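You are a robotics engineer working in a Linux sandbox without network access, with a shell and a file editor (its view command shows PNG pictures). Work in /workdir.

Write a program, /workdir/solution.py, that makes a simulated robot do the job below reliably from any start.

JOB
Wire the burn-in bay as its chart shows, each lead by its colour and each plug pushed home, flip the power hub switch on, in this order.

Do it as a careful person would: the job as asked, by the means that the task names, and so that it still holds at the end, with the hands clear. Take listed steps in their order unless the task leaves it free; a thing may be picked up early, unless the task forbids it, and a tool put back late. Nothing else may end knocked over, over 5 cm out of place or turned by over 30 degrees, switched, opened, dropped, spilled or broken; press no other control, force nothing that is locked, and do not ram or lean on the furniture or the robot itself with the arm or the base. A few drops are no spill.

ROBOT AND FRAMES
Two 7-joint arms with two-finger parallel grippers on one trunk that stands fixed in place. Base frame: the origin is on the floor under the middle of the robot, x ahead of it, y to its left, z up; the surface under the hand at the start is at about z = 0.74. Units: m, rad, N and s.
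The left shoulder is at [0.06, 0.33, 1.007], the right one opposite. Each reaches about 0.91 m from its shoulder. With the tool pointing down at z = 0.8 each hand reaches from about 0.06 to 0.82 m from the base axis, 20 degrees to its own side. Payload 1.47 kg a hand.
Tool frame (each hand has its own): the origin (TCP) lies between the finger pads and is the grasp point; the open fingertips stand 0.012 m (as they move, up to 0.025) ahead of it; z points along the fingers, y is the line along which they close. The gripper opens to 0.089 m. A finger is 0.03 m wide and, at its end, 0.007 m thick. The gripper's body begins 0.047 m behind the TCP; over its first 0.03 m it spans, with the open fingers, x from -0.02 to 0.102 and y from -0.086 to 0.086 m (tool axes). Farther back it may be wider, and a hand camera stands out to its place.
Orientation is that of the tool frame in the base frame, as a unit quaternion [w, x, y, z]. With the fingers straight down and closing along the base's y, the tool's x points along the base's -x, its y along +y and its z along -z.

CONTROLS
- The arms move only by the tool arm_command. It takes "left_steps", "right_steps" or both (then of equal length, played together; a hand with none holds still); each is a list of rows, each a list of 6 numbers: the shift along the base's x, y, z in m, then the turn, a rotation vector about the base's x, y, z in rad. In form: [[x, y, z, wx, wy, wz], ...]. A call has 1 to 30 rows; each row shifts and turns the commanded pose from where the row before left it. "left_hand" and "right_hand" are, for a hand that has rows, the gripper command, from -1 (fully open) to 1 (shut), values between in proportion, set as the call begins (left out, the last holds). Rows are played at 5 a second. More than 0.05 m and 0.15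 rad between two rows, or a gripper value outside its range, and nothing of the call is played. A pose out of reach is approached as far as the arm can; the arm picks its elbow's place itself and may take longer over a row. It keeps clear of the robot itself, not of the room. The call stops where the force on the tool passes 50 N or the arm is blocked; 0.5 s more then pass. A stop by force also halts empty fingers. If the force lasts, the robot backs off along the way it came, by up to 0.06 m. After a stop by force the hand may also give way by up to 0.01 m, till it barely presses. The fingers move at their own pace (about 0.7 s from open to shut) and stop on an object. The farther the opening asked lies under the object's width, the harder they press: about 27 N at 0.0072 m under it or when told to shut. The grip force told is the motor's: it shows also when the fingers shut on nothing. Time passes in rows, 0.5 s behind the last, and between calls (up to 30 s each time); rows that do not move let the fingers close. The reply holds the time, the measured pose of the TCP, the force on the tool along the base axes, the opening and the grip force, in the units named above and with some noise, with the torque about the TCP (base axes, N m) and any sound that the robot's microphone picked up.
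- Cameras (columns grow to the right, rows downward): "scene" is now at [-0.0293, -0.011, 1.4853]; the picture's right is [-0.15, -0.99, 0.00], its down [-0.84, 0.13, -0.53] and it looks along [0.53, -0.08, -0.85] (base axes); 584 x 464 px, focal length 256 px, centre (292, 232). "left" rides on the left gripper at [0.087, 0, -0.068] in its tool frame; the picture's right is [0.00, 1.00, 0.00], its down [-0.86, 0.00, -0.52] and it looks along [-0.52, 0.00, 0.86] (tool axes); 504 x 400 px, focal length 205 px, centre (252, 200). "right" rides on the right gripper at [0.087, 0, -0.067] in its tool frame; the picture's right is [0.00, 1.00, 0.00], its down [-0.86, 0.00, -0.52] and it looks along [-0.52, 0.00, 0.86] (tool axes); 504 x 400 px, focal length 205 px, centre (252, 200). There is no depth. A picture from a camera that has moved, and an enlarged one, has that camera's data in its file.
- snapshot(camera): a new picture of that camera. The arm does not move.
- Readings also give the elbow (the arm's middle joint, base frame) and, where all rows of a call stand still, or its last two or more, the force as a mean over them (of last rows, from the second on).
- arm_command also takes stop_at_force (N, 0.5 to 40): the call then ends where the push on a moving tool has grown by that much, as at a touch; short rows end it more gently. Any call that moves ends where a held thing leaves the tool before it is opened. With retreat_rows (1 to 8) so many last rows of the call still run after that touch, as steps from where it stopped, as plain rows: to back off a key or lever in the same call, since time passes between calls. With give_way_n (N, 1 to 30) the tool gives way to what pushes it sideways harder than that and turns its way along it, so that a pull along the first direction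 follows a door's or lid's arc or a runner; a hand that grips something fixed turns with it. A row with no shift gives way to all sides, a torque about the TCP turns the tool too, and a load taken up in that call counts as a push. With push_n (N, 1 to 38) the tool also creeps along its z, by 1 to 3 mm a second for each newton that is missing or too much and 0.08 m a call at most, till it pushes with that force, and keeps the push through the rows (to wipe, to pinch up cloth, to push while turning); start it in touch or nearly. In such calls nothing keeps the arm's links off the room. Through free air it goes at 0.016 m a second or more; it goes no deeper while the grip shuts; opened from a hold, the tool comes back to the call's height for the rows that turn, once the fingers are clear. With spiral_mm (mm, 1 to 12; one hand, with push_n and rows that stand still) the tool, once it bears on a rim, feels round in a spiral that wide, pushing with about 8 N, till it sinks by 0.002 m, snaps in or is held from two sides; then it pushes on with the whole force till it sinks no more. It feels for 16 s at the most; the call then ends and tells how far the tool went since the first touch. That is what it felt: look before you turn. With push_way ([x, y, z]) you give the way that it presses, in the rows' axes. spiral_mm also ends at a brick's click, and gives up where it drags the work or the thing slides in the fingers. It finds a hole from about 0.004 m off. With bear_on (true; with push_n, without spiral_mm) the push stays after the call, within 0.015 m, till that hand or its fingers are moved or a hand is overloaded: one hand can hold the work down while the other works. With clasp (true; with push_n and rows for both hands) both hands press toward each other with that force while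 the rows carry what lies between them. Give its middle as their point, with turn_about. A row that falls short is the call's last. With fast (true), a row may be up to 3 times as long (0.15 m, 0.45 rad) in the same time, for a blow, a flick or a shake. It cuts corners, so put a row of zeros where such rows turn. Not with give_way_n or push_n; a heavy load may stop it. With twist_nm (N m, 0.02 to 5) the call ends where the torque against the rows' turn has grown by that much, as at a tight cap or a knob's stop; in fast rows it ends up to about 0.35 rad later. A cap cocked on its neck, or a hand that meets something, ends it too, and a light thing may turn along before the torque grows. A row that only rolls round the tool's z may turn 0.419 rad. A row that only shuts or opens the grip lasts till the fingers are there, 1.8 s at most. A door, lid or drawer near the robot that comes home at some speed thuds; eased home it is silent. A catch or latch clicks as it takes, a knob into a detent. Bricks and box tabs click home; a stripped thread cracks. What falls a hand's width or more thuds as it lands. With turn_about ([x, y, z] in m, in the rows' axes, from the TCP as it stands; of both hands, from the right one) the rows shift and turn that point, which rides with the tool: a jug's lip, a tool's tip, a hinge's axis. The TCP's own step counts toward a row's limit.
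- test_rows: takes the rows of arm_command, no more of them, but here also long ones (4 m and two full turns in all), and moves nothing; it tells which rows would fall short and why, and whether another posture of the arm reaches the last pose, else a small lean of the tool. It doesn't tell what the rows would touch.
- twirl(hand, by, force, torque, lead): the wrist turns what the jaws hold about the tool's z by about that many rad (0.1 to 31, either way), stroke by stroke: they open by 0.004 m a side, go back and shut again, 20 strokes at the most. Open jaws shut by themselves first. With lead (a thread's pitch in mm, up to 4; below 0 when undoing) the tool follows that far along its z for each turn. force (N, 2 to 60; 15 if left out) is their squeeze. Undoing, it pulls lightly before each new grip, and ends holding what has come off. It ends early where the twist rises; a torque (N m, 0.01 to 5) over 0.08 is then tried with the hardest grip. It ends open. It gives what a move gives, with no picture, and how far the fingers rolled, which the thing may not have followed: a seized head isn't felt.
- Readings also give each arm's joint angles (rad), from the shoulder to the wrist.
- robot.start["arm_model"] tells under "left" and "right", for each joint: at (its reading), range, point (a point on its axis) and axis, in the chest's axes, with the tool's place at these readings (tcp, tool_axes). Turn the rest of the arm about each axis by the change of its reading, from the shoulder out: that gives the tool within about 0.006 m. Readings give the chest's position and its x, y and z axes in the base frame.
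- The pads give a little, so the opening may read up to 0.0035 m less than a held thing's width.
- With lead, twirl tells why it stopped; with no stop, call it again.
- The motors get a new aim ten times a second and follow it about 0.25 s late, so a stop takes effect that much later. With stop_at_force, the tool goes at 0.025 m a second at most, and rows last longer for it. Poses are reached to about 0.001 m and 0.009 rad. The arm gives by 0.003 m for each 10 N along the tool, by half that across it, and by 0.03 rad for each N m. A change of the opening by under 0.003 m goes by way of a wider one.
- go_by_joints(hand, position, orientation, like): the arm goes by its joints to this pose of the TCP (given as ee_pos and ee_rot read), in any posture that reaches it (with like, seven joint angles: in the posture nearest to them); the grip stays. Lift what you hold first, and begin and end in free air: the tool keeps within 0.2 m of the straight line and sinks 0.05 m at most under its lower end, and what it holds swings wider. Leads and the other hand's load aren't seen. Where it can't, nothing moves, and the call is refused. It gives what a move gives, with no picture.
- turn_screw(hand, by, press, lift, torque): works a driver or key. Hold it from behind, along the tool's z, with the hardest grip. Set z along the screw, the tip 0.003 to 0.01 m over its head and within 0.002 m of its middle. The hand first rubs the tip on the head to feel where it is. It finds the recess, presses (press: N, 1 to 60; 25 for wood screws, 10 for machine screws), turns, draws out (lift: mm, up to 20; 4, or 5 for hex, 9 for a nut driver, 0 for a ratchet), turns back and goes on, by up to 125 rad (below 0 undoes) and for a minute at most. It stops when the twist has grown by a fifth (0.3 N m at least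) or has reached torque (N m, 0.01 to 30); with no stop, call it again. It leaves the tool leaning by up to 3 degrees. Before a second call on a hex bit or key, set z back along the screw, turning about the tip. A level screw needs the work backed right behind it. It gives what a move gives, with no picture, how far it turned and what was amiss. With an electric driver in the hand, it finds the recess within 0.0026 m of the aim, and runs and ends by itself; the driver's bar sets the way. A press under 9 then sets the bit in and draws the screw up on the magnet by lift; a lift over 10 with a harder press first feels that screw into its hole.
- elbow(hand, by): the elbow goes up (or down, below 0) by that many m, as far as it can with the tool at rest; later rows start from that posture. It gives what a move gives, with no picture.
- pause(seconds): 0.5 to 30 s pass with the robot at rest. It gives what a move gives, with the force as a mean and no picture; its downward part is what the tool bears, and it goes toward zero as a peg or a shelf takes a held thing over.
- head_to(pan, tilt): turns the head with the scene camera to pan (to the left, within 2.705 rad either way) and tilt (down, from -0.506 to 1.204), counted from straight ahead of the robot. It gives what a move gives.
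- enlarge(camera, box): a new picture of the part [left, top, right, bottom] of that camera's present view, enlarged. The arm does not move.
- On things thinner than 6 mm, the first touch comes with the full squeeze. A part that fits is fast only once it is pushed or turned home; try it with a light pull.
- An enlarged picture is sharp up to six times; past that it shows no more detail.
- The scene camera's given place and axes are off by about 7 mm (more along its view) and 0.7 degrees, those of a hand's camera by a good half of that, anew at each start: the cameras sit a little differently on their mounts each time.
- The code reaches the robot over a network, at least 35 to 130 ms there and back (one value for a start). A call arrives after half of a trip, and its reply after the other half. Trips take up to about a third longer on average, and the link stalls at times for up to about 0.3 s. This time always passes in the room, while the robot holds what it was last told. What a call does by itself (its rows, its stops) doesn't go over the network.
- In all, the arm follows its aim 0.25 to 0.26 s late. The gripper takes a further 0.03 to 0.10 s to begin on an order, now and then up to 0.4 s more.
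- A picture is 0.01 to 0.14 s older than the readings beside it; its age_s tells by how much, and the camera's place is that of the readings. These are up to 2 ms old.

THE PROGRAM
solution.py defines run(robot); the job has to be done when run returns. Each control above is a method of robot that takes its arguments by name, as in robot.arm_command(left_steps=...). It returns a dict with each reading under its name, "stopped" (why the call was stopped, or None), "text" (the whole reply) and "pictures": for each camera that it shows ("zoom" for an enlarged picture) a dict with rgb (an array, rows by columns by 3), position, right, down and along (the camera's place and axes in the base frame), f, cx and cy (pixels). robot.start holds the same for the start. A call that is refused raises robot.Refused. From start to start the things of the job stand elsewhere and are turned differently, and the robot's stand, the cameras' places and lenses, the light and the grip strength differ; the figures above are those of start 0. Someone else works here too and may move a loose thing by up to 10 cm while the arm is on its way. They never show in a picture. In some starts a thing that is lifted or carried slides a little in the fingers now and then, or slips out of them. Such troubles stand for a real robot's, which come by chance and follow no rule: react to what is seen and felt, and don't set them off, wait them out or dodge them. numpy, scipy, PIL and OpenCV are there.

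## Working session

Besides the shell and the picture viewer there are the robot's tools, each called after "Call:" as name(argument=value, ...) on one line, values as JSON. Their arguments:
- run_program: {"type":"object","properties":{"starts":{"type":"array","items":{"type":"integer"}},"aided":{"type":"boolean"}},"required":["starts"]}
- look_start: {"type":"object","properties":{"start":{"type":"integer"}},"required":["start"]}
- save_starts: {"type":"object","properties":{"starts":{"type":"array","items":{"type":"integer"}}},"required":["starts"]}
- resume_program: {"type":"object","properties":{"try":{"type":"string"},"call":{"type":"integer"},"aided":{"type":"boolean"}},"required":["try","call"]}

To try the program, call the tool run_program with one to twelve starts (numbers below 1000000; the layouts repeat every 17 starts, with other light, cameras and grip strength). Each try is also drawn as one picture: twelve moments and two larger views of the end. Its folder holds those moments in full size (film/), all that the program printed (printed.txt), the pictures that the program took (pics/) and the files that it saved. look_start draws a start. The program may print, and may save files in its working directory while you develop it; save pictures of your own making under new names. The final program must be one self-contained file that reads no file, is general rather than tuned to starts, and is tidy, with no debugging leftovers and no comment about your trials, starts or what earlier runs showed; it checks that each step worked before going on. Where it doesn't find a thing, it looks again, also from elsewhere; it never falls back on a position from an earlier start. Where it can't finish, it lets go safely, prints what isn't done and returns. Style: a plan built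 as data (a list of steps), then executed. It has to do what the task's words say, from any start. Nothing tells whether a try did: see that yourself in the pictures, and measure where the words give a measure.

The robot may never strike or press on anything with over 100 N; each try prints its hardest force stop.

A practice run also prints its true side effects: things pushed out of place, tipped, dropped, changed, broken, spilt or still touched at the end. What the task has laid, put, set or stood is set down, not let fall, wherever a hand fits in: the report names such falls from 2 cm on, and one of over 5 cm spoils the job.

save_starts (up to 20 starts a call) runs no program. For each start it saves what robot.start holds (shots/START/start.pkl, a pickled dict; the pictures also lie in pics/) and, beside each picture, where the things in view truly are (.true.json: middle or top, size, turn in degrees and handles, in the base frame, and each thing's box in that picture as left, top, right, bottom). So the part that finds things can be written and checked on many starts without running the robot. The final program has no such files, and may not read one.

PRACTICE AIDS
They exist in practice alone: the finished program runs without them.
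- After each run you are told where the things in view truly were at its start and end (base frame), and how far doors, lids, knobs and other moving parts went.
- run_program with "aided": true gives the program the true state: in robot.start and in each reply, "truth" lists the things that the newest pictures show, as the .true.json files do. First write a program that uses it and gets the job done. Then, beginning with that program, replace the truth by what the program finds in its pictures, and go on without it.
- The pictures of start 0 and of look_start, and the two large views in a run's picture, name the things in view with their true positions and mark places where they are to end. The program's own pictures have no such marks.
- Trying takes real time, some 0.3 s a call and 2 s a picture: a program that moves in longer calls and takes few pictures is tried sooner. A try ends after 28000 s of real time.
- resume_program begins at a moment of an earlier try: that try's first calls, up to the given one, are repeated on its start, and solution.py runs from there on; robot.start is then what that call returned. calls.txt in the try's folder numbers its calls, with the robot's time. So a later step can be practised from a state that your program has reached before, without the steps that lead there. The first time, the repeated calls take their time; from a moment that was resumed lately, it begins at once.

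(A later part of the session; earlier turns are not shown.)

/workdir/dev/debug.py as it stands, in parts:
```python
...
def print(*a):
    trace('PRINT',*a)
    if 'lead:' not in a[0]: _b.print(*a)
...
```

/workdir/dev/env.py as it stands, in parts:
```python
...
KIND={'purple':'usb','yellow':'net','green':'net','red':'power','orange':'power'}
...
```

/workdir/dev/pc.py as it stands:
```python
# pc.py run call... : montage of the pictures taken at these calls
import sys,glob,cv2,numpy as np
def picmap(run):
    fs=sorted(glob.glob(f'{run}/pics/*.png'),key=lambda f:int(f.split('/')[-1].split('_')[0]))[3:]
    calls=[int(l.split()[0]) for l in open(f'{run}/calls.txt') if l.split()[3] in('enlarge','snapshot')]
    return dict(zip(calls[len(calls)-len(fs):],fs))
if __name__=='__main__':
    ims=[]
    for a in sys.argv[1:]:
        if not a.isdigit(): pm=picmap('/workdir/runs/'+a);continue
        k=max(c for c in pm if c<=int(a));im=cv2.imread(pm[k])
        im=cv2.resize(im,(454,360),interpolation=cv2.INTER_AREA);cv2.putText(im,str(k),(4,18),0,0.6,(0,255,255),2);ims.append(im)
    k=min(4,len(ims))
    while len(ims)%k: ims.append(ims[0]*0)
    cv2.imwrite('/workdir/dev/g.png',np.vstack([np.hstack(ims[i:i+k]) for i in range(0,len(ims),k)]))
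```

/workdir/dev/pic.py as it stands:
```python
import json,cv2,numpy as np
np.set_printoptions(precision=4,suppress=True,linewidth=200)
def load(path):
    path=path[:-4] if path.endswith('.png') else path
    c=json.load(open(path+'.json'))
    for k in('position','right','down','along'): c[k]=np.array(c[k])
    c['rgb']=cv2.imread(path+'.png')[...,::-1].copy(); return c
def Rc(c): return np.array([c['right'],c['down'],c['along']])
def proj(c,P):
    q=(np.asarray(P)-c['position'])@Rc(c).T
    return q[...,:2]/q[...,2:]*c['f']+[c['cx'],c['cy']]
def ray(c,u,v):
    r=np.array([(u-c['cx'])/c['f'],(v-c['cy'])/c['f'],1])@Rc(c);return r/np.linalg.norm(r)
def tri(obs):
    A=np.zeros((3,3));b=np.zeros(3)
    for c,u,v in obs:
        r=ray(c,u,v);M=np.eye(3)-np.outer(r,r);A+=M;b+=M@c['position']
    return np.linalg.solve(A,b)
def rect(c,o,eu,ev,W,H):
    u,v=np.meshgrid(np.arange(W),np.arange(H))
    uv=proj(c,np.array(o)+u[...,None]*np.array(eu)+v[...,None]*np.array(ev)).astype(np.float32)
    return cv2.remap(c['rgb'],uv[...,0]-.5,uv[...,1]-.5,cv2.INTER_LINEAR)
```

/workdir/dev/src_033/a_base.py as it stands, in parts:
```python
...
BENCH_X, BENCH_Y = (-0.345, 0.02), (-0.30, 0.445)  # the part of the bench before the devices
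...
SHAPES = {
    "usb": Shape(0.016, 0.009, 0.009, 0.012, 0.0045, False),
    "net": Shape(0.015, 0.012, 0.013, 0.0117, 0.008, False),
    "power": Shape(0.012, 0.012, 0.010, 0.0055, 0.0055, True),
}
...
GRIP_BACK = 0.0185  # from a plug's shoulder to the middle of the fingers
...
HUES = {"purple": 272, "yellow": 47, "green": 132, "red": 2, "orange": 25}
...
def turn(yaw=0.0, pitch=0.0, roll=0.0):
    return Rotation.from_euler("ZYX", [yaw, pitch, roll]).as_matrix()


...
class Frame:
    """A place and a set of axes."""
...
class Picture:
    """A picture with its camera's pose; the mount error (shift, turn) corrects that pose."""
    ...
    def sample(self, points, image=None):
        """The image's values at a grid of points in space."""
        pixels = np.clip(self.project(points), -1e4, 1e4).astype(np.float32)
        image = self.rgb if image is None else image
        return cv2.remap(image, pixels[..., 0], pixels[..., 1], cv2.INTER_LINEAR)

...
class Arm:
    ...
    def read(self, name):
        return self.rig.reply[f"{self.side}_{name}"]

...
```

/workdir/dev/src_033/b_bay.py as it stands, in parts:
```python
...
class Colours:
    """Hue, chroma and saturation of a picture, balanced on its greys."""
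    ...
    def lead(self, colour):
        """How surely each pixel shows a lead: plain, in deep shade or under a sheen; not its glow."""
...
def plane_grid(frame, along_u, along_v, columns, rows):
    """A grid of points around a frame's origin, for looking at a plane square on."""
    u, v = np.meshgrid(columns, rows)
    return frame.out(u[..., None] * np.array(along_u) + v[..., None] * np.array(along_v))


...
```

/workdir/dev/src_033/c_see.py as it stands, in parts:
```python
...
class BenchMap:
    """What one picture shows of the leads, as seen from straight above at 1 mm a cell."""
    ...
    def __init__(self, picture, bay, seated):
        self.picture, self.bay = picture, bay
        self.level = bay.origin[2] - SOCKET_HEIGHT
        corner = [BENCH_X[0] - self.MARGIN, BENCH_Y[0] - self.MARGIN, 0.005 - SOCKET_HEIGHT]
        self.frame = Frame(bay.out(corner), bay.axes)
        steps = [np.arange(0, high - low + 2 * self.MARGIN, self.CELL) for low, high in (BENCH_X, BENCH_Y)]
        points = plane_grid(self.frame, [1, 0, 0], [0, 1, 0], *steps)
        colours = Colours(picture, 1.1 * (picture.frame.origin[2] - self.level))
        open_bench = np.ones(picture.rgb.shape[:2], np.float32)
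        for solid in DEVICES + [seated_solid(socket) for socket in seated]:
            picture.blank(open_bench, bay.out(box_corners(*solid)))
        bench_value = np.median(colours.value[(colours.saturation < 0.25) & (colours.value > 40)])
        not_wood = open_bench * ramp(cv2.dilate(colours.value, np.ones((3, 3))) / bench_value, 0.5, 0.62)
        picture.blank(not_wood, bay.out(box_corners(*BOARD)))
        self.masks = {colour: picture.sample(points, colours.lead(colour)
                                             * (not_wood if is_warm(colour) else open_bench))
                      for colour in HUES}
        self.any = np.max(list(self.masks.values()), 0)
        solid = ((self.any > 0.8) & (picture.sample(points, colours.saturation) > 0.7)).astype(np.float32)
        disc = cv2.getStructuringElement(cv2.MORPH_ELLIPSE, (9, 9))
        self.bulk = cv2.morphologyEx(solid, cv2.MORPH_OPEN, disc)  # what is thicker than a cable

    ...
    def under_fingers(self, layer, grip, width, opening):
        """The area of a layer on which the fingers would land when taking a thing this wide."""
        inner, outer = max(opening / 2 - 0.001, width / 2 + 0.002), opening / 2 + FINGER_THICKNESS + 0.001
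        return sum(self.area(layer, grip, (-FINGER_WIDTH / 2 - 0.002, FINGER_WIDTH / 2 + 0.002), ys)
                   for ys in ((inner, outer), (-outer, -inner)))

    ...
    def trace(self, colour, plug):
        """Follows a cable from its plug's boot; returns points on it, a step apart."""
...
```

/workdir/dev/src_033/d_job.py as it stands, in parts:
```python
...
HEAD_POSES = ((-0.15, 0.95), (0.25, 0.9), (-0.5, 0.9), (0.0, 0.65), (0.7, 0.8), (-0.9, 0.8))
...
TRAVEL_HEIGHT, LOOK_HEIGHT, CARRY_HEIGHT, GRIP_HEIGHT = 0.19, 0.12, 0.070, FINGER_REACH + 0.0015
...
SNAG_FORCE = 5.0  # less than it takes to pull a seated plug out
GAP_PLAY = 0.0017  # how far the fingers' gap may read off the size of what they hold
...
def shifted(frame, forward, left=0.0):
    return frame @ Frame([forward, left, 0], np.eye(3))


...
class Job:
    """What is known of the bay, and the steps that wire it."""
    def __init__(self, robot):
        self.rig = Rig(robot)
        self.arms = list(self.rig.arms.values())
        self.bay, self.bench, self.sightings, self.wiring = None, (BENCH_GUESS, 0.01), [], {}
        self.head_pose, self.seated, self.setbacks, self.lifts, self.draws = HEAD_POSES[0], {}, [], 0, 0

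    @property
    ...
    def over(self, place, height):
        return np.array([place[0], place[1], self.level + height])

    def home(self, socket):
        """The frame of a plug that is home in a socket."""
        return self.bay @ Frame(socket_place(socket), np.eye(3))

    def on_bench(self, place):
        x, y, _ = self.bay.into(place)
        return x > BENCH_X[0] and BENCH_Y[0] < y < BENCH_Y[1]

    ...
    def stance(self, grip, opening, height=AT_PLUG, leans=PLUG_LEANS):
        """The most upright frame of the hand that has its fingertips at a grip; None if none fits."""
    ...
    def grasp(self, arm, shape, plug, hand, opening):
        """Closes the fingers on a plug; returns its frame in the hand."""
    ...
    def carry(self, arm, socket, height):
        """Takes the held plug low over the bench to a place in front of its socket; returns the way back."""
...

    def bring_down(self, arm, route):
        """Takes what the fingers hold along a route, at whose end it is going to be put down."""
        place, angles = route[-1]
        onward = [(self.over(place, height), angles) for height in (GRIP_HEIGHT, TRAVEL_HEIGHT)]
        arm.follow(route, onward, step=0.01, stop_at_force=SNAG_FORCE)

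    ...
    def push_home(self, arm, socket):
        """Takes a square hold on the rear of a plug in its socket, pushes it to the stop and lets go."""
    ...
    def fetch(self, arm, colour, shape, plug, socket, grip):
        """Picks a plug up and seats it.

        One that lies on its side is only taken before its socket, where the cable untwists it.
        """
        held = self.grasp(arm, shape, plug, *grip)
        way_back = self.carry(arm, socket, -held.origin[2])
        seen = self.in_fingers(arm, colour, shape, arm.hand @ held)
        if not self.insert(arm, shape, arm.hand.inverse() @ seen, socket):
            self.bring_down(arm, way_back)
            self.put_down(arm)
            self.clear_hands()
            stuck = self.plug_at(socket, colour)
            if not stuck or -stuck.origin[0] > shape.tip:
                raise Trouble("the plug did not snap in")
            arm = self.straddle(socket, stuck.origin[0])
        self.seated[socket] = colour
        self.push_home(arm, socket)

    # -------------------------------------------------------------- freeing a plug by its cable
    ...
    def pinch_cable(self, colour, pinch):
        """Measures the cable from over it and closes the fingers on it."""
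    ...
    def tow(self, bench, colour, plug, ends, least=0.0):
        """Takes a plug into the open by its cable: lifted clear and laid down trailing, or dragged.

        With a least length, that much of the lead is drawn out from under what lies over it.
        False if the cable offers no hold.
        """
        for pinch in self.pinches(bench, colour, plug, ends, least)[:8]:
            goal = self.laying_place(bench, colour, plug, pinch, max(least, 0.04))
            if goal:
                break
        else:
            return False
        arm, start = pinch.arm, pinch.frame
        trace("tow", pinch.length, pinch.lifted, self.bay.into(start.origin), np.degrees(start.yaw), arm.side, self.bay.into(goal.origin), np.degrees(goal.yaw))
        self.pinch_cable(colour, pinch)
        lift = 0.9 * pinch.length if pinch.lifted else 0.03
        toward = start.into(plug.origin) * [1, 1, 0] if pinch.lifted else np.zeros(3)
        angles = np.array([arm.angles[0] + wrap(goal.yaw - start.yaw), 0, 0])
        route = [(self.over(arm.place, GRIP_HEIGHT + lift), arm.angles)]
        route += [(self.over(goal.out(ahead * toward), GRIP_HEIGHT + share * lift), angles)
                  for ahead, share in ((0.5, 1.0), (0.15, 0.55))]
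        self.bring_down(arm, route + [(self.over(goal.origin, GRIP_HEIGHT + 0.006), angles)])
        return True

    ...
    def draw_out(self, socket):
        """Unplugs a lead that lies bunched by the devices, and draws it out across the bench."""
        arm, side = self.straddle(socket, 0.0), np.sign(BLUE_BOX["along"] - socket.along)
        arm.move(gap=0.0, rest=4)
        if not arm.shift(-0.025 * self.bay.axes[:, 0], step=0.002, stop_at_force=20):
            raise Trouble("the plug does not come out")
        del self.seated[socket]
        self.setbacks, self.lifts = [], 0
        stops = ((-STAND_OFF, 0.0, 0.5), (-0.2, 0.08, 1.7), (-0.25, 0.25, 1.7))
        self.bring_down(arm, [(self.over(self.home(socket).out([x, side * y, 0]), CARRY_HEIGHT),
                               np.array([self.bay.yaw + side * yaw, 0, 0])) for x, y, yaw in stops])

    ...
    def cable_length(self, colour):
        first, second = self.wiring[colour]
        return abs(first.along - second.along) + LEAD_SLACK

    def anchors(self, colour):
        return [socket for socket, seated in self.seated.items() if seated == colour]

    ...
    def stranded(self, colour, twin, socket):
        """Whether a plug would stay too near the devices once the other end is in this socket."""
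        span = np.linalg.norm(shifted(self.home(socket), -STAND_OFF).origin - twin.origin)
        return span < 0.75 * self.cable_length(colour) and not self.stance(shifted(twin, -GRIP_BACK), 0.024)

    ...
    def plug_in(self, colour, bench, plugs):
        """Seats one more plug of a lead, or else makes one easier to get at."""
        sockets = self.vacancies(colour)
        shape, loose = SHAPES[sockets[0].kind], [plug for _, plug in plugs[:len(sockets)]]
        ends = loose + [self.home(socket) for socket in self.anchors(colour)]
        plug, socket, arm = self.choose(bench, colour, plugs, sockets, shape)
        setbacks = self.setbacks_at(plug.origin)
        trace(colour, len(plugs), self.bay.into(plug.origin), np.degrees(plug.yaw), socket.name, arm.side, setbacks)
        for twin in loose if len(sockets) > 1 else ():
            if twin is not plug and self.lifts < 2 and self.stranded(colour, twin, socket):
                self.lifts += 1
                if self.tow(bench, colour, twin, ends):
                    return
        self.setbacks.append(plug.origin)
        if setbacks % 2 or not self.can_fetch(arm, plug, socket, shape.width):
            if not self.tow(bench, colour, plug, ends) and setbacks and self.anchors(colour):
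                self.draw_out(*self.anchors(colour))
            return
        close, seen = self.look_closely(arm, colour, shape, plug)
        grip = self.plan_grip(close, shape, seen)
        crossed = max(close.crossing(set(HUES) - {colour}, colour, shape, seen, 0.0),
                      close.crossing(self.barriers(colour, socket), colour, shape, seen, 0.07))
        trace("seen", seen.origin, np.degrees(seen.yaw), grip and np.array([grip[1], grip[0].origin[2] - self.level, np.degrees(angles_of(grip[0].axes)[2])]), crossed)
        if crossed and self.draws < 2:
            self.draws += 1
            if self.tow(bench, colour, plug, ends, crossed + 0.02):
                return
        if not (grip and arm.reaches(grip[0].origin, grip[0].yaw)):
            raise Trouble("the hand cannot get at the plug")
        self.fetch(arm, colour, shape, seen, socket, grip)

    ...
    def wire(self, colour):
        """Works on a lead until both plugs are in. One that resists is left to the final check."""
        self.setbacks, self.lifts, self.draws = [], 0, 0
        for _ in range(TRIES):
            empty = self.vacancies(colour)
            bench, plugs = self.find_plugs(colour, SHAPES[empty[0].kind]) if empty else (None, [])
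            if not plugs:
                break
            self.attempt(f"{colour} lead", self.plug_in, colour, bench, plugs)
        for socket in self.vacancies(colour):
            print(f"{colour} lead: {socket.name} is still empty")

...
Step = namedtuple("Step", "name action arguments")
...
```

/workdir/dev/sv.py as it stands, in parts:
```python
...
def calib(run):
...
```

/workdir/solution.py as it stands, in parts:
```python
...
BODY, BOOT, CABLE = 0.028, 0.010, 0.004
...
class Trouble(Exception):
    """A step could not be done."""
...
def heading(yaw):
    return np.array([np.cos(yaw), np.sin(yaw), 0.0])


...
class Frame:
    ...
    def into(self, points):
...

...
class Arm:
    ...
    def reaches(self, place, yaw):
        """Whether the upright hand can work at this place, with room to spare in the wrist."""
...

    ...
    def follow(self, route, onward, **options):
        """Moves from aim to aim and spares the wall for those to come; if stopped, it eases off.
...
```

View /workdir/dev/g.png

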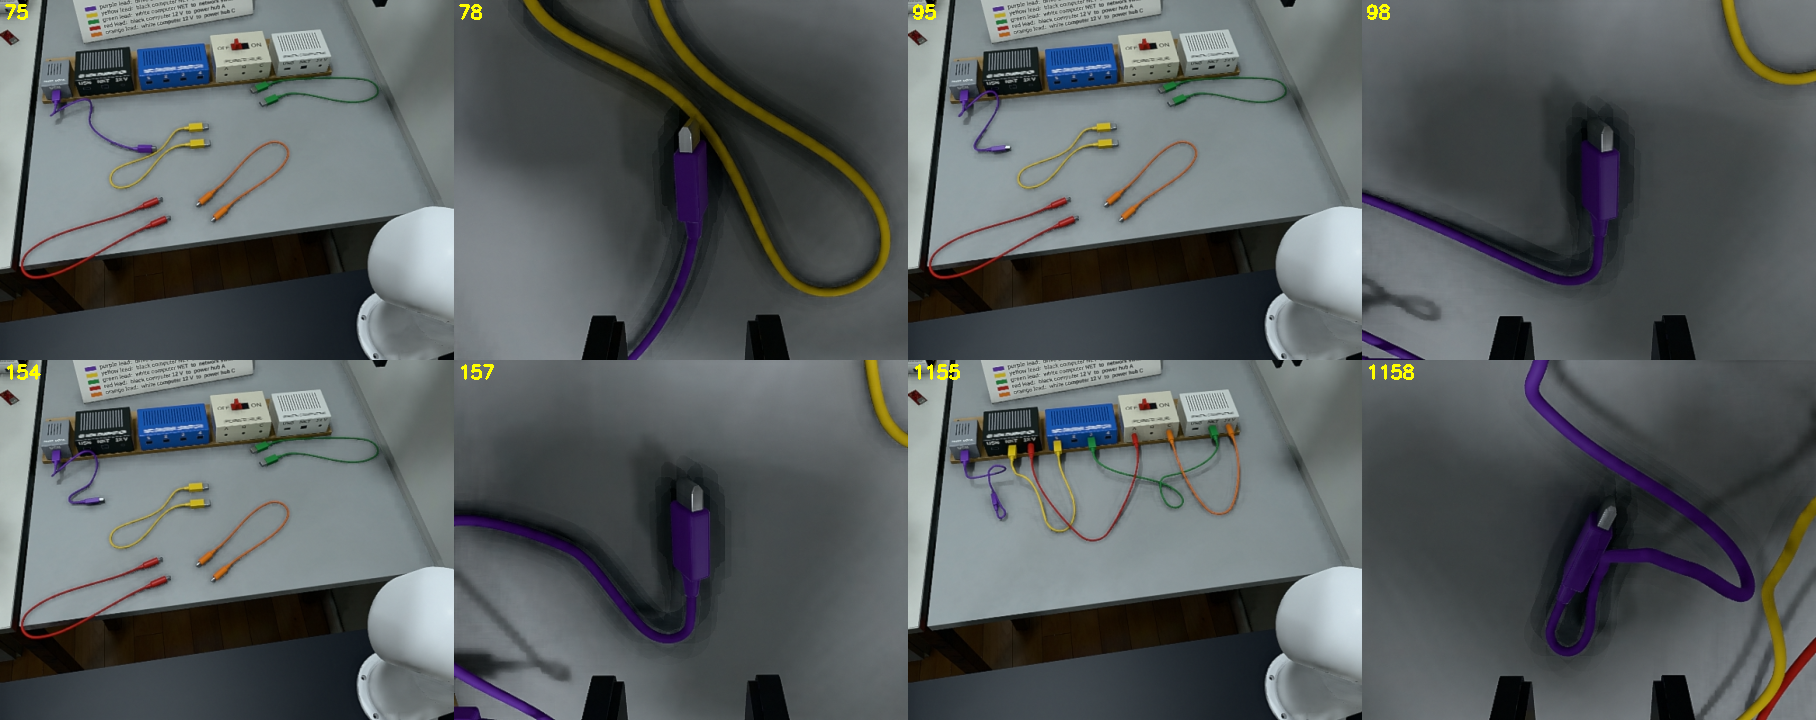

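```bash
cd /workdir
python dev/pc.py 033_start148 385 411 414 425 452 455 525 528; grep -n "seen\|true green" runs/033_start148/trace.txt | sed -n '/\[41[0-9] /,/\[59[0-9] /p' | cut -c1-130 | head -20
```

```text
115:[414 854s]   true green plug [ 0.528 -0.107  0.749] -175 80 in hand [ -11.738    1.472 -111.203]
116:[414 855s] seen [ 0.55  -0.105  0.746] 5.4725 [ 0.026  0.029 -5.   ] 0.0
121:[425 872s]   true green plug [ 0.497 -0.108  0.746] -139 90 in hand [  -7.573    1.087 -114.604]
122:[425 874s] seen [ 0.511 -0.096  0.746] 46.4227 [0.026 0.029 0.   ] 0.0
133:[455 923s]   true green plug [ 0.493 -0.134  0.746] -159 90 in hand [ -10.102    1.258 -115.042]
134:[455 925s] seen [ 0.502 -0.128  0.746] 5.4393 [0.026 0.029 0.   ] 0.0
140:[466 939s]   true green plug [ 0.477 -0.128  0.747] -147 92 in hand [  -7.592   -0.484 -112.63 ]
141:[466 941s] seen [ 0.499 -0.119  0.746] 29.1482 None 0.0
149:[492 986s]   true green plug [ 0.481 -0.156  0.746] -141 90 in hand [  -9.702    0.382 -114.877]
150:[492 990s] seen [ 0.491 -0.149  0.746] 19.8289 None 0.0
154:[498 1000s]   true green plug [ 0.455 -0.16   0.746] -136 90 in hand [  -5.481    0.126 -115.004]
155:[498 1004s] seen [ 0.473 -0.143  0.746] 42.77 [0.026 0.029 0.   ] 0.0
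165:[528 1063s]   true green plug [ 0.458 -0.195  0.746] -157 90 in hand [  -8.788    0.349 -114.085]
166:[528 1067s] seen [ 0.481 -0.185  0.746] 22.5158 [0.026 0.029 0.   ] 0.0
171:[539 1088s]   true green plug [ 0.427 -0.198  0.747] -138 87 in hand [  -7.054   -0.118 -113.595]
172:[539 1091s] seen [ 0.439 -0.188  0.746] 53.2043 [0.026 0.029 0.   ] 0.0
189:[591 1194s]   true green plug [ 0.403 -0.307  0.747] -154 87 in hand [  -8.881    1.915 -112.882]
```

View /workdir/dev/g.png

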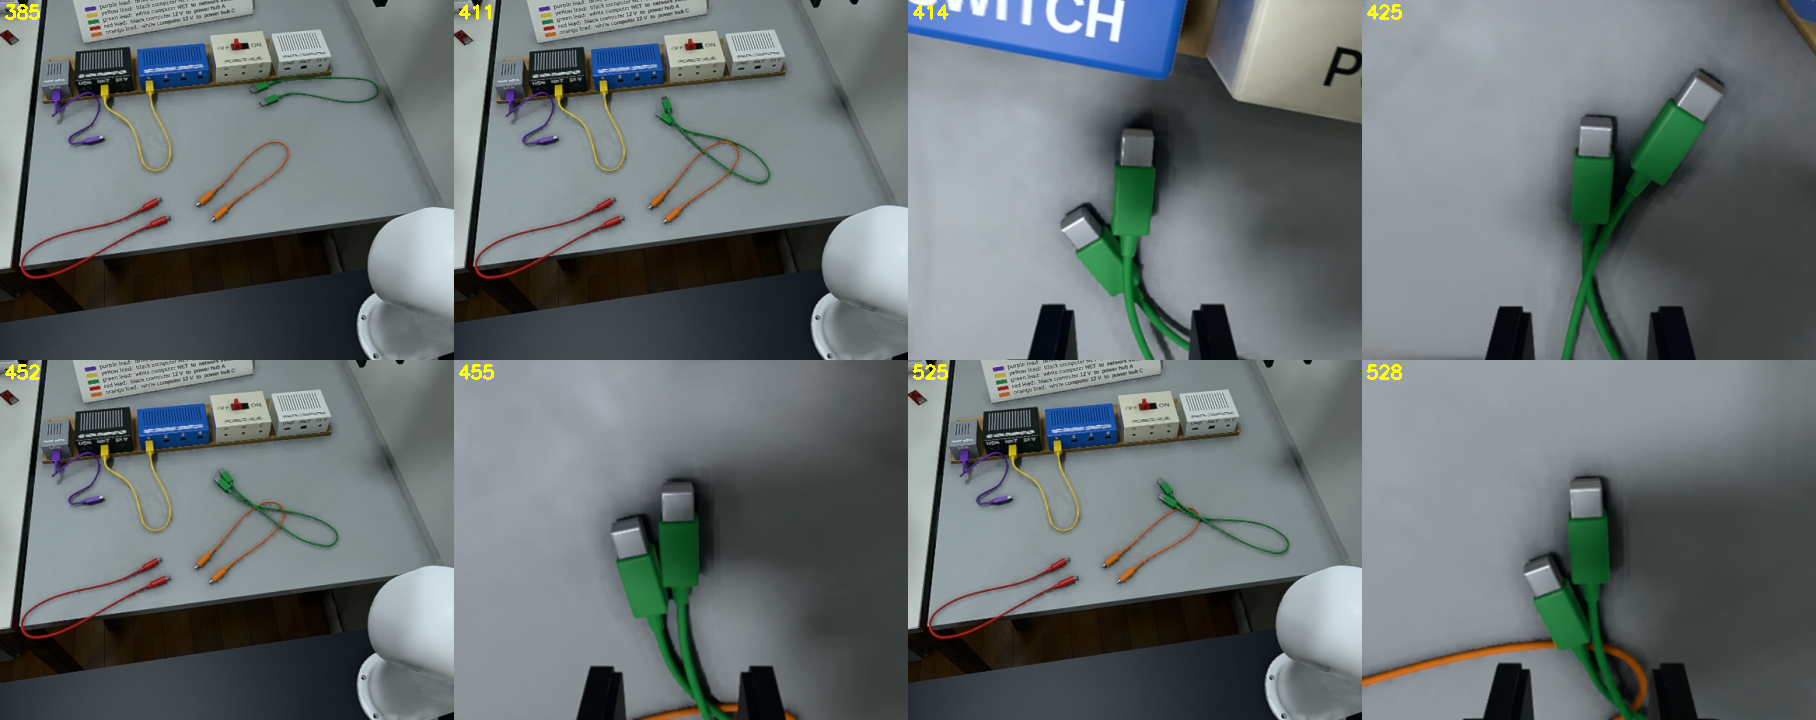

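```bash
cd /workdir && cat > dev/t_bulk.py <<'E'
exec(open('/workdir/dev/env.py').read())
from pc import picmap
from sv import calib
ims=[]
for spec in sys.argv[1:]:
    run,c,cam=spec.split(',');bay,err=calib(run);pm=picmap('/workdir/runs/'+run)
    k=max(q for q in pm if q<=int(c));pic=Picture(load(pm[k][:-4]),cam,err[cam]);b=BenchMap(pic,bay,{})
    col=Colours(pic,0.2)
    for c_ in HUES:
        core=cv2.erode((col.lead(c_)>0.8).astype(np.uint8),np.ones((9,9) if cam!='scene' else (3,3)))>0
        if core.sum()>50: print(spec,c_,core.sum(),np.percentile(col.saturation[core],[5,25,50,95]))
    print('   bulk area',b.bulk.sum())
E
python dev/t_bulk.py 033_start148,414,right 033_start148,425,right 033_start148,455,right 033_start148,528,right 033_start148,411,scene 029_start80,343,right 029_start80,354,right 033_start148,78,left; grep -c "came down on something" runs/02[379]_*/trace.txt runs/033_*/trace.txt | grep -v ":0"
```

```text
033_start148,414,right green 4865 [0.5726 0.6156 0.675  0.87  ]
033_start148,414,right orange 252 [0.481  0.5009 0.5084 0.5341]
   bulk area 221.0
033_start148,425,right green 6127 [0.6454 0.711  0.7745 0.8932]
   bulk area 631.0
033_start148,455,right green 5108 [0.616  0.6422 0.7426 0.8749]
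   bulk area 421.0
033_start148,528,right green 4886 [0.6317 0.6926 0.7683 0.8778]
   bulk area 487.0
033_start148,411,scene purple 347 [0.4632 0.5136 0.6143 0.7055]
033_start148,411,scene yellow 836 [0.5142 0.5891 0.6813 0.9132]
033_start148,411,scene green 372 [0.4712 0.6221 0.6864 0.8114]
033_start148,411,scene red 862 [0.6293 0.7176 0.8029 0.9118]
033_start148,411,scene orange 10045 [0.6019 0.8007 0.8919 0.9517]
   bulk area 946.0
029_start80,343,right yellow 3642 [0.3937 0.6292 0.7272 0.8963]
029_start80,343,right green 4642 [0.5764 0.6223 0.6917 0.9073]
   bulk area 217.0
029_start80,354,right yellow 114 [0.9507 0.9545 0.9574 0.9657]
029_start80,354,right green 5858 [0.6785 0.7744 0.8569 0.9264]
   bulk area 759.0
033_start148,78,left purple 2083 [0.7121 0.7966 0.8501 0.8773]
033_start148,78,left yellow 1021 [0.9549 0.9711 0.9781 0.9915]
   bulk area 289.0
runs/023_start38/trace.txt:1
runs/023_start41/trace.txt:2
runs/023_start42/trace.txt:1
runs/027_start55/trace.txt:1
runs/027_start58/trace.txt:1
runs/027_start61/trace.txt:1
runs/027_start63/trace.txt:2
runs/027_start66/trace.txt:2
runs/029_start75/trace.txt:1
runs/029_start78/trace.txt:1
runs/029_start80/trace.txt:3
runs/033_start106/trace.txt:1
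runs/033_start131/trace.txt:1
runs/033_start148/trace.txt:6
```

```bash
cd /workdir && cat > dev/t_bulk2.py <<'E'
exec(open('/workdir/dev/env.py').read())
from pc import picmap
from sv import calib
import re
from multiprocessing import Pool
def work(run):
    out=[];log=open(f'/workdir/runs/{run}/trace.txt').read().splitlines()
    bay,err=calib(run);pm=picmap('/workdir/runs/'+run);last=None
    for i,l in enumerate(log):
        m=re.match(r'\[(\d+) \S+ (purple|yellow|green|red|orange) \d+ \[(.*?)\] (\S+) .* (left|right) \d',l)
        if m: last=m
        m=re.match(r'\[(\d+) \S+ seen \[(.*?)\] (\S+) \[(.*?)\]',l)
        if not m: continue
        nxt=next((x for x in log[i+1:i+6] if 'came down' in x or 'grasped' in x or ' tow ' in x),'')
        if not nxt or ' tow ' in nxt: continue
        ok='grasped' in nxt
        if ok and (i*7+len(run))%3: continue
        side,col=last[5],last[2];sh=SHAPES[KIND[col]];k=max(q for q in pm if q<=int(m[1]))
        pic=Picture(load(pm[k][:-4]),side,err[side]);b=BenchMap(pic,bay,{})
        steps=[np.arange(0,h-l_+2*b.MARGIN,b.CELL) for l_,h in (BENCH_X,BENCH_Y)]
        sat=pic.sample(plane_grid(b.frame,[1,0,0],[0,1,0],*steps),Colours(pic,0.2).saturation)
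        plug=Frame(np.array(m[2].split(),float),turn(np.radians(float(m[3]))));op=float(m[4].split()[0])
        r=[]
        for t in (0.7,0.6,0.5,0.4):
            bulk=cv2.morphologyEx(((b.any>0.8)&(sat>t)).astype(np.float32),cv2.MORPH_OPEN,cv2.getStructuringElement(cv2.MORPH_ELLIPSE,(9,9)))
            r.append(round(b.under_fingers(bulk,shifted(plug,-GRIP_BACK),sh.width,op)))
        out.append((run,k,col,ok,r))
    return out
runs=[r.split('/')[-1] for r in sorted(glob.glob('/workdir/runs/02[79]_*')+glob.glob('/workdir/runs/033_*'))]
with Pool(2) as p: R=sum(p.map(work,runs),[])
print(len(R),sum(r[3] for r in R))
for r in R:
    if not r[3] or max(r[4])>5: print(r)
E
OMP_NUM_THREADS=1 timeout 560 python dev/t_bulk2.py
```

```text
157 138
('027_start55', 201, 'green', True, [17, 17, 17, 17])
('027_start55', 303, 'orange', False, [14, 14, 14, 14])
('027_start58', 113, 'yellow', False, [20, 20, 20, 20])
('027_start61', 208, 'red', False, [4, 4, 4, 4])
('027_start63', 178, 'green', False, [21, 77, 77, 85])
('027_start63', 189, 'green', False, [15, 75, 79, 79])
('027_start66', 219, 'green', False, [0, 85, 96, 99])
('027_start66', 229, 'green', False, [0, 119, 125, 127])
('029_start75', 260, 'green', False, [0, 90, 142, 142])
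('029_start78', 208, 'red', False, [6, 6, 6, 6])
('029_start80', 343, 'green', False, [0, 0, 0, 0])
('029_start80', 354, 'green', False, [2, 3, 3, 3])
('029_start80', 389, 'green', False, [0, 0, 41, 71])
('033_start106', 310, 'orange', False, [20, 20, 20, 20])
('033_start131', 199, 'green', True, [0, 4, 10, 10])
('033_start148', 414, 'green', False, [0, 0, 0, 7])
('033_start148', 425, 'green', False, [22, 22, 22, 22])
('033_start148', 455, 'green', False, [5, 70, 93, 97])
('033_start148', 498, 'green', False, [0, 67, 76, 76])
('033_start148', 528, 'green', False, [0, 2, 14, 15])
('033_start148', 539, 'green', False, [0, 0, 0, 0])
('033_start148', 1379, 'purple', True, [0, 0, 36, 45])
```

```bash
cd /workdir && python - <<'E'
def sub(f,a,b):
    s=open(f).read();assert s.count(a)==1,(s.count(a),a);open(f,'w').write(s.replace(a,b))
c='dev/src/c_see.py';d='dev/src/d_job.py'
sub(c,'colours.saturation) > 0.7))','colours.saturation) > 0.5))')
sub(d,'''        self.head_pose, self.seated, self.setbacks, self.lifts, self.draws = HEAD_POSES[0], {}, [], 0, 0
''','''        self.head_pose, self.seated = HEAD_POSES[0], {}
        self.setbacks, self.remedies = [], Counter()  # where the present lead gave trouble; what was tried
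''')
sub(d,'''        self.setbacks, self.lifts = [], 0
''','''        self.setbacks, self.remedies = [], Counter()
''')
sub(d,'''        self.setbacks, self.lifts, self.draws = [], 0, 0
''','''        self.setbacks, self.remedies = [], Counter()
''')
sub(d,'''self.lifts < 2 and self.stranded(colour, twin, socket):
                self.lifts += 1
''','''self.remedies["twin"] < 2 and self.stranded(colour, twin, socket):
                self.remedies["twin"] += 1
''')
sub(d,'''self.draws < 2:
            self.draws += 1
''','''self.remedies["crossing"] < 2:
            self.remedies["crossing"] += 1
''')
sub(d,'''        False if the cable offers no hold.
        """
''','''        Each further tow goes farther. False if the cable offers no hold.
        """
        distance = max(least, 0.04 * min(1 + self.remedies["tow"], 3))
''')
sub(d,'''pinch, max(least, 0.04))''','''pinch, distance)''')
sub(d,'''        self.pinch_cable(colour, pinch)
''','''        self.pinch_cable(colour, pinch)
        self.remedies["tow"] += 1
''')
sub(d,'''        self.seated[socket] = colour
        self.push_home(arm, socket)
''','''        self.seated[socket], self.remedies["tow"] = colour, 0
        self.push_home(arm, socket)
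''')
sub(d,'''    def bring_down(self, arm, route):''','''    def stretch(self, arm, anchor, socket):
        """Takes the held plug so far from its seated twin that no bend of the cable is left standing."""
        side, length = np.sign(socket.along - anchor.along), 0.88 * self.cable_length(self.seated[anchor])
        angles = np.array([self.bay.yaw + 1.2 * side, 0, 0])
        self.remedies["stretch"] += 1
        for slant in side * np.radians([40, 25, 55, 70, 10, -25, -40, -55, -70]):
            goal = Frame(self.home(anchor).out([-BODY - BOOT, 0, 0] + length * heading(np.pi - slant)),
                         turn(*angles))
            if self.on_bench(goal.origin) and arm.reaches(goal.origin, goal.yaw) and self.stance(goal, 0.02):
                trace("stretch", self.bay.into(goal.origin))
                route = [(self.over(arm.place, CARRY_HEIGHT), arm.angles),
                         (self.over(goal.origin, CARRY_HEIGHT), angles)]
                arm.follow(route, [], step=0.01, stop_at_force=SNAG_FORCE)
                return

    def bring_down(self, arm, route):''')
sub(d,'''        One that lies on its side is only taken before its socket, where the cable untwists it.
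        """
        held = self.grasp(arm, shape, plug, *grip)
''','''        One that its cable has rolled onto its side is only laid before its socket, the cable unwound.
        """
        held = self.grasp(arm, shape, plug, *grip)
        if arm.gap < shape.width - GAP_PLAY and self.anchors(colour):
            self.stretch(arm, *self.anchors(colour), socket)
''')
E
cat > dev/p10.py <<'E'

_fetch=Job.fetch; DONE=set()
def fetch(self, arm, colour, shape, plug, socket, grip):
    if self.anchors(colour) and colour not in DONE:
        DONE.add(colour)
        held=self.grasp(arm, shape, plug, *grip)
        self.stretch(arm,*self.anchors(colour),socket)
        self.carry(arm, socket, -held.origin[2])
        raise Trouble("PROBE stretched")
    return _fetch(self, arm, colour, shape, plug, socket, grip)
Job.fetch=fetch
PLAN=PLAN[:6]+[Step("s",Job.survey,())]
E
cat dev/src/*.py dev/debug.py dev/p10.py > solution.py && python -m py_compile solution.py
```

```text
(no output)
```

Call:
run_program(starts=[12,29,46,80,131,148], aided=true)

```text
start 12: the program ran to its end; ended at 235 s after 123 calls; force stops 0; side effects: none; picture: runs/034_start12/film.png
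truly, at the start (base frame, m): purple usb lead middle [0.532, 0.099, 0.742]; purple plug middle [0.468, 0.027, 0.745], turned 150.0 degrees; purple plug middle [0.503, 0.007, 0.744], turned 150.0 degrees; yellow network lead middle [0.426, 0.037, 0.743]; yellow plug middle [0.449, -0.063, 0.746], turned 177.0 degrees; yellow plug middle [0.489, -0.065, 0.746], turned 177.0 degrees; green network lead middle [0.557, -0.367, 0.742]; green plug middle [0.538, -0.231, 0.746], turned 19.0 degrees; green plug middle [0.576, -0.218, 0.746], turned 19.0 degrees; red power lead middle [0.275, 0.161, 0.742]; red plug middle [0.295, 0.027, 0.746], turned -163.0 degrees; red plug middle [0.333, 0.038, 0.746], turned -163.0 degrees; orange power lead middle [0.378, -0.167, 0.743]; orange plug middle [0.296, -0.085, 0.746], turned 35.0 degrees; orange plug middle [0.329, -0.062, 0.746], turned 35.0 degrees; power hub switch middle [0.647, -0.172, 0.813], slid to 0.0 (shut 0.0, open 0.016)
truly, at the end (base frame, m): purple usb lead middle [0.495, 0.202, 0.761]; purple plug middle [0.581, 0.151, 0.778], turned -90.0 degrees; purple plug middle [0.581, 0.212, 0.778], turned -90.0 degrees; yellow network lead middle [0.426, 0.037, 0.743]; yellow plug middle [0.449, -0.063, 0.746], turned 177.0 degrees; yellow plug middle [0.489, -0.065, 0.746], turned 177.0 degrees; green network lead middle [0.557, -0.367, 0.742]; green plug middle [0.538, -0.231, 0.746], turned 19.0 degrees; green plug middle [0.576, -0.218, 0.746], turned 19.0 degrees; red power lead middle [0.275, 0.161, 0.742]; red plug middle [0.295, 0.027, 0.746], turned -163.0 degrees; red plug middle [0.333, 0.038, 0.746], turned -163.0 degrees; orange power lead middle [0.378, -0.167, 0.743]; orange plug middle [0.296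, -0.085, 0.746], turned 35.0 degrees; orange plug middle [0.329, -0.062, 0.746], turned 35.0 degrees; power hub switch middle [0.647, -0.172, 0.813], slid to 0.0 (shut 0.0, open 0.016)
truly, parts that move: power hub switch slides from 0 (shut) to 16 (open) mm: 0 at the start, 0 to 0 on the way, 0 at the end
The bay is wired and the power hub is on.

start 29: the program ran to its end; ended at 748 s after 364 calls; force stops 0; side effects: none; picture: runs/034_start29/film.png
truly, at the start (base frame, m): purple usb lead middle [0.532, 0.099, 0.742]; purple plug middle [0.468, 0.027, 0.745], turned 150.0 degrees; purple plug middle [0.503, 0.007, 0.744], turned 150.0 degrees; yellow network lead middle [0.426, 0.037, 0.743]; yellow plug middle [0.449, -0.063, 0.746], turned 177.0 degrees; yellow plug middle [0.489, -0.065, 0.746], turned 177.0 degrees; green network lead middle [0.557, -0.367, 0.742]; green plug middle [0.538, -0.231, 0.746], turned 19.0 degrees; green plug middle [0.576, -0.218, 0.746], turned 19.0 degrees; red power lead middle [0.275, 0.161, 0.742]; red plug middle [0.295, 0.027, 0.746], turned -163.0 degrees; red plug middle [0.333, 0.038, 0.746], turned -163.0 degrees; orange power lead middle [0.378, -0.167, 0.743]; orange plug middle [0.296, -0.085, 0.746], turned 35.0 degrees; orange plug middle [0.329, -0.062, 0.746], turned 35.0 degrees; power hub switch middle [0.647, -0.172, 0.813], slid to 0.0 (shut 0.0, open 0.016)
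truly, at the end (base frame, m): purple usb lead middle [0.495, 0.166, 0.767]; purple plug middle [0.58, 0.151, 0.777], turned -90.0 degrees; purple plug middle [0.576, 0.213, 0.778], turned -93.0 degrees; yellow network lead middle [0.38, 0.177, 0.743]; yellow plug middle [0.408, 0.078, 0.746], turned 179.0 degrees; yellow plug middle [0.441, 0.076, 0.746], turned 175.0 degrees; green network lead middle [0.557, -0.367, 0.742]; green plug middle [0.538, -0.231, 0.746], turned 19.0 degrees; green plug middle [0.576, -0.218, 0.746], turned 19.0 degrees; red power lead middle [0.275, 0.161, 0.742]; red plug middle [0.295, 0.027, 0.746], turned -163.0 degrees; red plug middle [0.333, 0.038, 0.746], turned -163.0 degrees; orange power lead middle [0.378, -0.167, 0.743]; orange plug middle [0.296, -0.085, 0.746], turned 35.0 degrees; orange plug middle [0.329, -0.062, 0.746], turned 35.0 degrees; power hub switch middle [0.647, -0.172, 0.813], slid to 0.0 (shut 0.0, open 0.016)
truly, parts that move: power hub switch slides from 0 (shut) to 16 (open) mm: 0 at the start, 0 to 0 on the way, 0 at the end
The bay is wired and the power hub is on.

start 46: the program ran to its end; ended at 790 s after 392 calls; force stops 0; side effects: none; picture: runs/034_start46/film.png
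truly, at the start (base frame, m): purple usb lead middle [0.532, 0.099, 0.742]; purple plug middle [0.468, 0.027, 0.745], turned 150.0 degrees; purple plug middle [0.503, 0.007, 0.744], turned 150.0 degrees; yellow network lead middle [0.426, 0.037, 0.743]; yellow plug middle [0.449, -0.063, 0.746], turned 177.0 degrees; yellow plug middle [0.489, -0.065, 0.746], turned 177.0 degrees; green network lead middle [0.557, -0.367, 0.742]; green plug middle [0.538, -0.231, 0.746], turned 19.0 degrees; green plug middle [0.576, -0.218, 0.746], turned 19.0 degrees; red power lead middle [0.275, 0.161, 0.742]; red plug middle [0.295, 0.027, 0.746], turned -163.0 degrees; red plug middle [0.333, 0.038, 0.746], turned -163.0 degrees; orange power lead middle [0.378, -0.167, 0.743]; orange plug middle [0.296, -0.085, 0.746], turned 35.0 degrees; orange plug middle [0.329, -0.062, 0.746], turned 35.0 degrees; power hub switch middle [0.647, -0.172, 0.813], slid to 0.0 (shut 0.0, open 0.016)
truly, at the end (base frame, m): purple usb lead middle [0.443, 0.174, 0.76]; purple plug middle [0.454, 0.126, 0.75], turned 106.0 degrees; purple plug middle [0.58, 0.212, 0.778], turned -89.0 degrees; yellow network lead middle [0.428, 0.037, 0.743]; yellow plug middle [0.449, -0.063, 0.746], turned 177.0 degrees; yellow plug middle [0.489, -0.066, 0.746], turned 175.0 degrees; green network lead middle [0.557, -0.367, 0.742]; green plug middle [0.538, -0.231, 0.746], turned 19.0 degrees; green plug middle [0.576, -0.218, 0.746], turned 19.0 degrees; red power lead middle [0.275, 0.161, 0.742]; red plug middle [0.295, 0.027, 0.746], turned -163.0 degrees; red plug middle [0.333, 0.038, 0.746], turned -163.0 degrees; orange power lead middle [0.378, -0.167, 0.743]; orange plug middle [0.296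, -0.085, 0.746], turned 35.0 degrees; orange plug middle [0.329, -0.062, 0.746], turned 35.0 degrees; power hub switch middle [0.647, -0.172, 0.813], slid to 0.0 (shut 0.0, open 0.016)
truly, parts that move: power hub switch slides from 0 (shut) to 16 (open) mm: 0 at the start, 0 to 0 on the way, 0 at the end
The bay is wired and the power hub is on.

start 80: the program ran to its end; ended at 235 s after 123 calls; force stops 0; side effects: none; picture: runs/034_start80/film.png
truly, at the start (base frame, m): purple usb lead middle [0.532, 0.099, 0.742]; purple plug middle [0.468, 0.027, 0.745], turned 150.0 degrees; purple plug middle [0.503, 0.007, 0.744], turned 150.0 degrees; yellow network lead middle [0.426, 0.037, 0.743]; yellow plug middle [0.449, -0.063, 0.746], turned 177.0 degrees; yellow plug middle [0.489, -0.065, 0.746], turned 177.0 degrees; green network lead middle [0.557, -0.367, 0.742]; green plug middle [0.538, -0.231, 0.746], turned 19.0 degrees; green plug middle [0.576, -0.218, 0.746], turned 19.0 degrees; red power lead middle [0.275, 0.161, 0.742]; red plug middle [0.295, 0.027, 0.746], turned -163.0 degrees; red plug middle [0.333, 0.038, 0.746], turned -163.0 degrees; orange power lead middle [0.378, -0.167, 0.743]; orange plug middle [0.296, -0.085, 0.746], turned 35.0 degrees; orange plug middle [0.329, -0.062, 0.746], turned 35.0 degrees; power hub switch middle [0.647, -0.172, 0.813], slid to 0.0 (shut 0.0, open 0.016)
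truly, at the end (base frame, m): purple usb lead middle [0.495, 0.202, 0.761]; purple plug middle [0.581, 0.151, 0.778], turned -90.0 degrees; purple plug middle [0.58, 0.212, 0.778], turned -90.0 degrees; yellow network lead middle [0.426, 0.037, 0.743]; yellow plug middle [0.449, -0.063, 0.746], turned 177.0 degrees; yellow plug middle [0.489, -0.065, 0.746], turned 177.0 degrees; green network lead middle [0.557, -0.367, 0.742]; green plug middle [0.538, -0.231, 0.746], turned 19.0 degrees; green plug middle [0.576, -0.218, 0.746], turned 19.0 degrees; red power lead middle [0.275, 0.161, 0.742]; red plug middle [0.295, 0.027, 0.746], turned -163.0 degrees; red plug middle [0.333, 0.038, 0.746], turned -163.0 degrees; orange power lead middle [0.378, -0.167, 0.743]; orange plug middle [0.296, -0.085, 0.746], turned 35.0 degrees; orange plug middle [0.329, -0.062, 0.746], turned 35.0 degrees; power hub switch middle [0.647, -0.172, 0.813], slid to 0.0 (shut 0.0, open 0.016)
truly, parts that move: power hub switch slides from 0 (shut) to 16 (open) mm: 0 at the start, 0 to 0 on the way, 0 at the end
The bay is wired and the power hub is on.

start 131: the program ran to its end; ended at 228 s after 123 calls; force stops 0; side effects: none; picture: runs/034_start131/film.png
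truly, at the start (base frame, m): purple usb lead middle [0.532, 0.099, 0.742]; purple plug middle [0.468, 0.027, 0.745], turned 151.0 degrees; purple plug middle [0.503, 0.008, 0.744], turned 150.0 degrees; yellow network lead middle [0.426, 0.037, 0.743]; yellow plug middle [0.449, -0.063, 0.746], turned 177.0 degrees; yellow plug middle [0.489, -0.065, 0.746], turned 177.0 degrees; green network lead middle [0.558, -0.367, 0.742]; green plug middle [0.538, -0.231, 0.746], turned 19.0 degrees; green plug middle [0.576, -0.218, 0.746], turned 19.0 degrees; red power lead middle [0.275, 0.161, 0.742]; red plug middle [0.295, 0.027, 0.746], turned -163.0 degrees; red plug middle [0.333, 0.038, 0.746], turned -163.0 degrees; orange power lead middle [0.378, -0.167, 0.743]; orange plug middle [0.296, -0.085, 0.746], turned 35.0 degrees; orange plug middle [0.329, -0.062, 0.746], turned 35.0 degrees; power hub switch middle [0.647, -0.172, 0.813], slid to 0.0 (shut 0.0, open 0.016)
truly, at the end (base frame, m): purple usb lead middle [0.495, 0.203, 0.762]; purple plug middle [0.58, 0.151, 0.779], turned -90.0 degrees; purple plug middle [0.581, 0.212, 0.778], turned -90.0 degrees; yellow network lead middle [0.426, 0.037, 0.743]; yellow plug middle [0.449, -0.063, 0.746], turned 177.0 degrees; yellow plug middle [0.489, -0.065, 0.746], turned 177.0 degrees; green network lead middle [0.558, -0.367, 0.742]; green plug middle [0.538, -0.231, 0.746], turned 19.0 degrees; green plug middle [0.576, -0.218, 0.746], turned 19.0 degrees; red power lead middle [0.275, 0.161, 0.742]; red plug middle [0.295, 0.027, 0.746], turned -163.0 degrees; red plug middle [0.333, 0.038, 0.746], turned -163.0 degrees; orange power lead middle [0.378, -0.167, 0.743]; orange plug middle [0.296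, -0.085, 0.746], turned 35.0 degrees; orange plug middle [0.329, -0.062, 0.746], turned 35.0 degrees; power hub switch middle [0.647, -0.172, 0.813], slid to 0.0 (shut 0.0, open 0.016)
truly, parts that move: power hub switch slides from 0 (shut) to 16 (open) mm: 0 at the start, 0 to 0 on the way, 0 at the end
The bay is wired and the power hub is on.

start 148: the program ran to its end; ended at 241 s after 123 calls; force stops 0; side effects: none; picture: runs/034_start148/film.png
truly, at the start (base frame, m): purple usb lead middle [0.532, 0.099, 0.742]; purple plug middle [0.468, 0.027, 0.745], turned 150.0 degrees; purple plug middle [0.503, 0.007, 0.744], turned 150.0 degrees; yellow network lead middle [0.426, 0.037, 0.743]; yellow plug middle [0.449, -0.063, 0.746], turned 177.0 degrees; yellow plug middle [0.489, -0.065, 0.746], turned 177.0 degrees; green network lead middle [0.557, -0.367, 0.742]; green plug middle [0.538, -0.231, 0.746], turned 19.0 degrees; green plug middle [0.576, -0.218, 0.746], turned 19.0 degrees; red power lead middle [0.275, 0.161, 0.742]; red plug middle [0.295, 0.027, 0.746], turned -163.0 degrees; red plug middle [0.333, 0.038, 0.746], turned -163.0 degrees; orange power lead middle [0.378, -0.167, 0.743]; orange plug middle [0.296, -0.085, 0.746], turned 35.0 degrees; orange plug middle [0.329, -0.062, 0.746], turned 35.0 degrees; power hub switch middle [0.647, -0.172, 0.813], slid to 0.0 (shut 0.0, open 0.016)
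truly, at the end (base frame, m): purple usb lead middle [0.495, 0.202, 0.762]; purple plug middle [0.58, 0.151, 0.778], turned -90.0 degrees; purple plug middle [0.581, 0.212, 0.778], turned -90.0 degrees; yellow network lead middle [0.426, 0.037, 0.743]; yellow plug middle [0.449, -0.063, 0.746], turned 177.0 degrees; yellow plug middle [0.489, -0.065, 0.746], turned 177.0 degrees; green network lead middle [0.557, -0.367, 0.742]; green plug middle [0.538, -0.231, 0.746], turned 19.0 degrees; green plug middle [0.576, -0.218, 0.746], turned 19.0 degrees; red power lead middle [0.275, 0.161, 0.742]; red plug middle [0.295, 0.027, 0.746], turned -163.0 degrees; red plug middle [0.333, 0.038, 0.746], turned -163.0 degrees; orange power lead middle [0.378, -0.167, 0.743]; orange plug middle [0.296, -0.085, 0.746], turned 35.0 degrees; orange plug middle [0.329, -0.062, 0.746], turned 35.0 degrees; power hub switch middle [0.647, -0.172, 0.813], slid to 0.0 (shut 0.0, open 0.016)
truly, parts that move: power hub switch slides from 0 (shut) to 16 (open) mm: 0 at the start, 0 to 0 on the way, 0 at the end
The bay is wired and the power hub is on.
```

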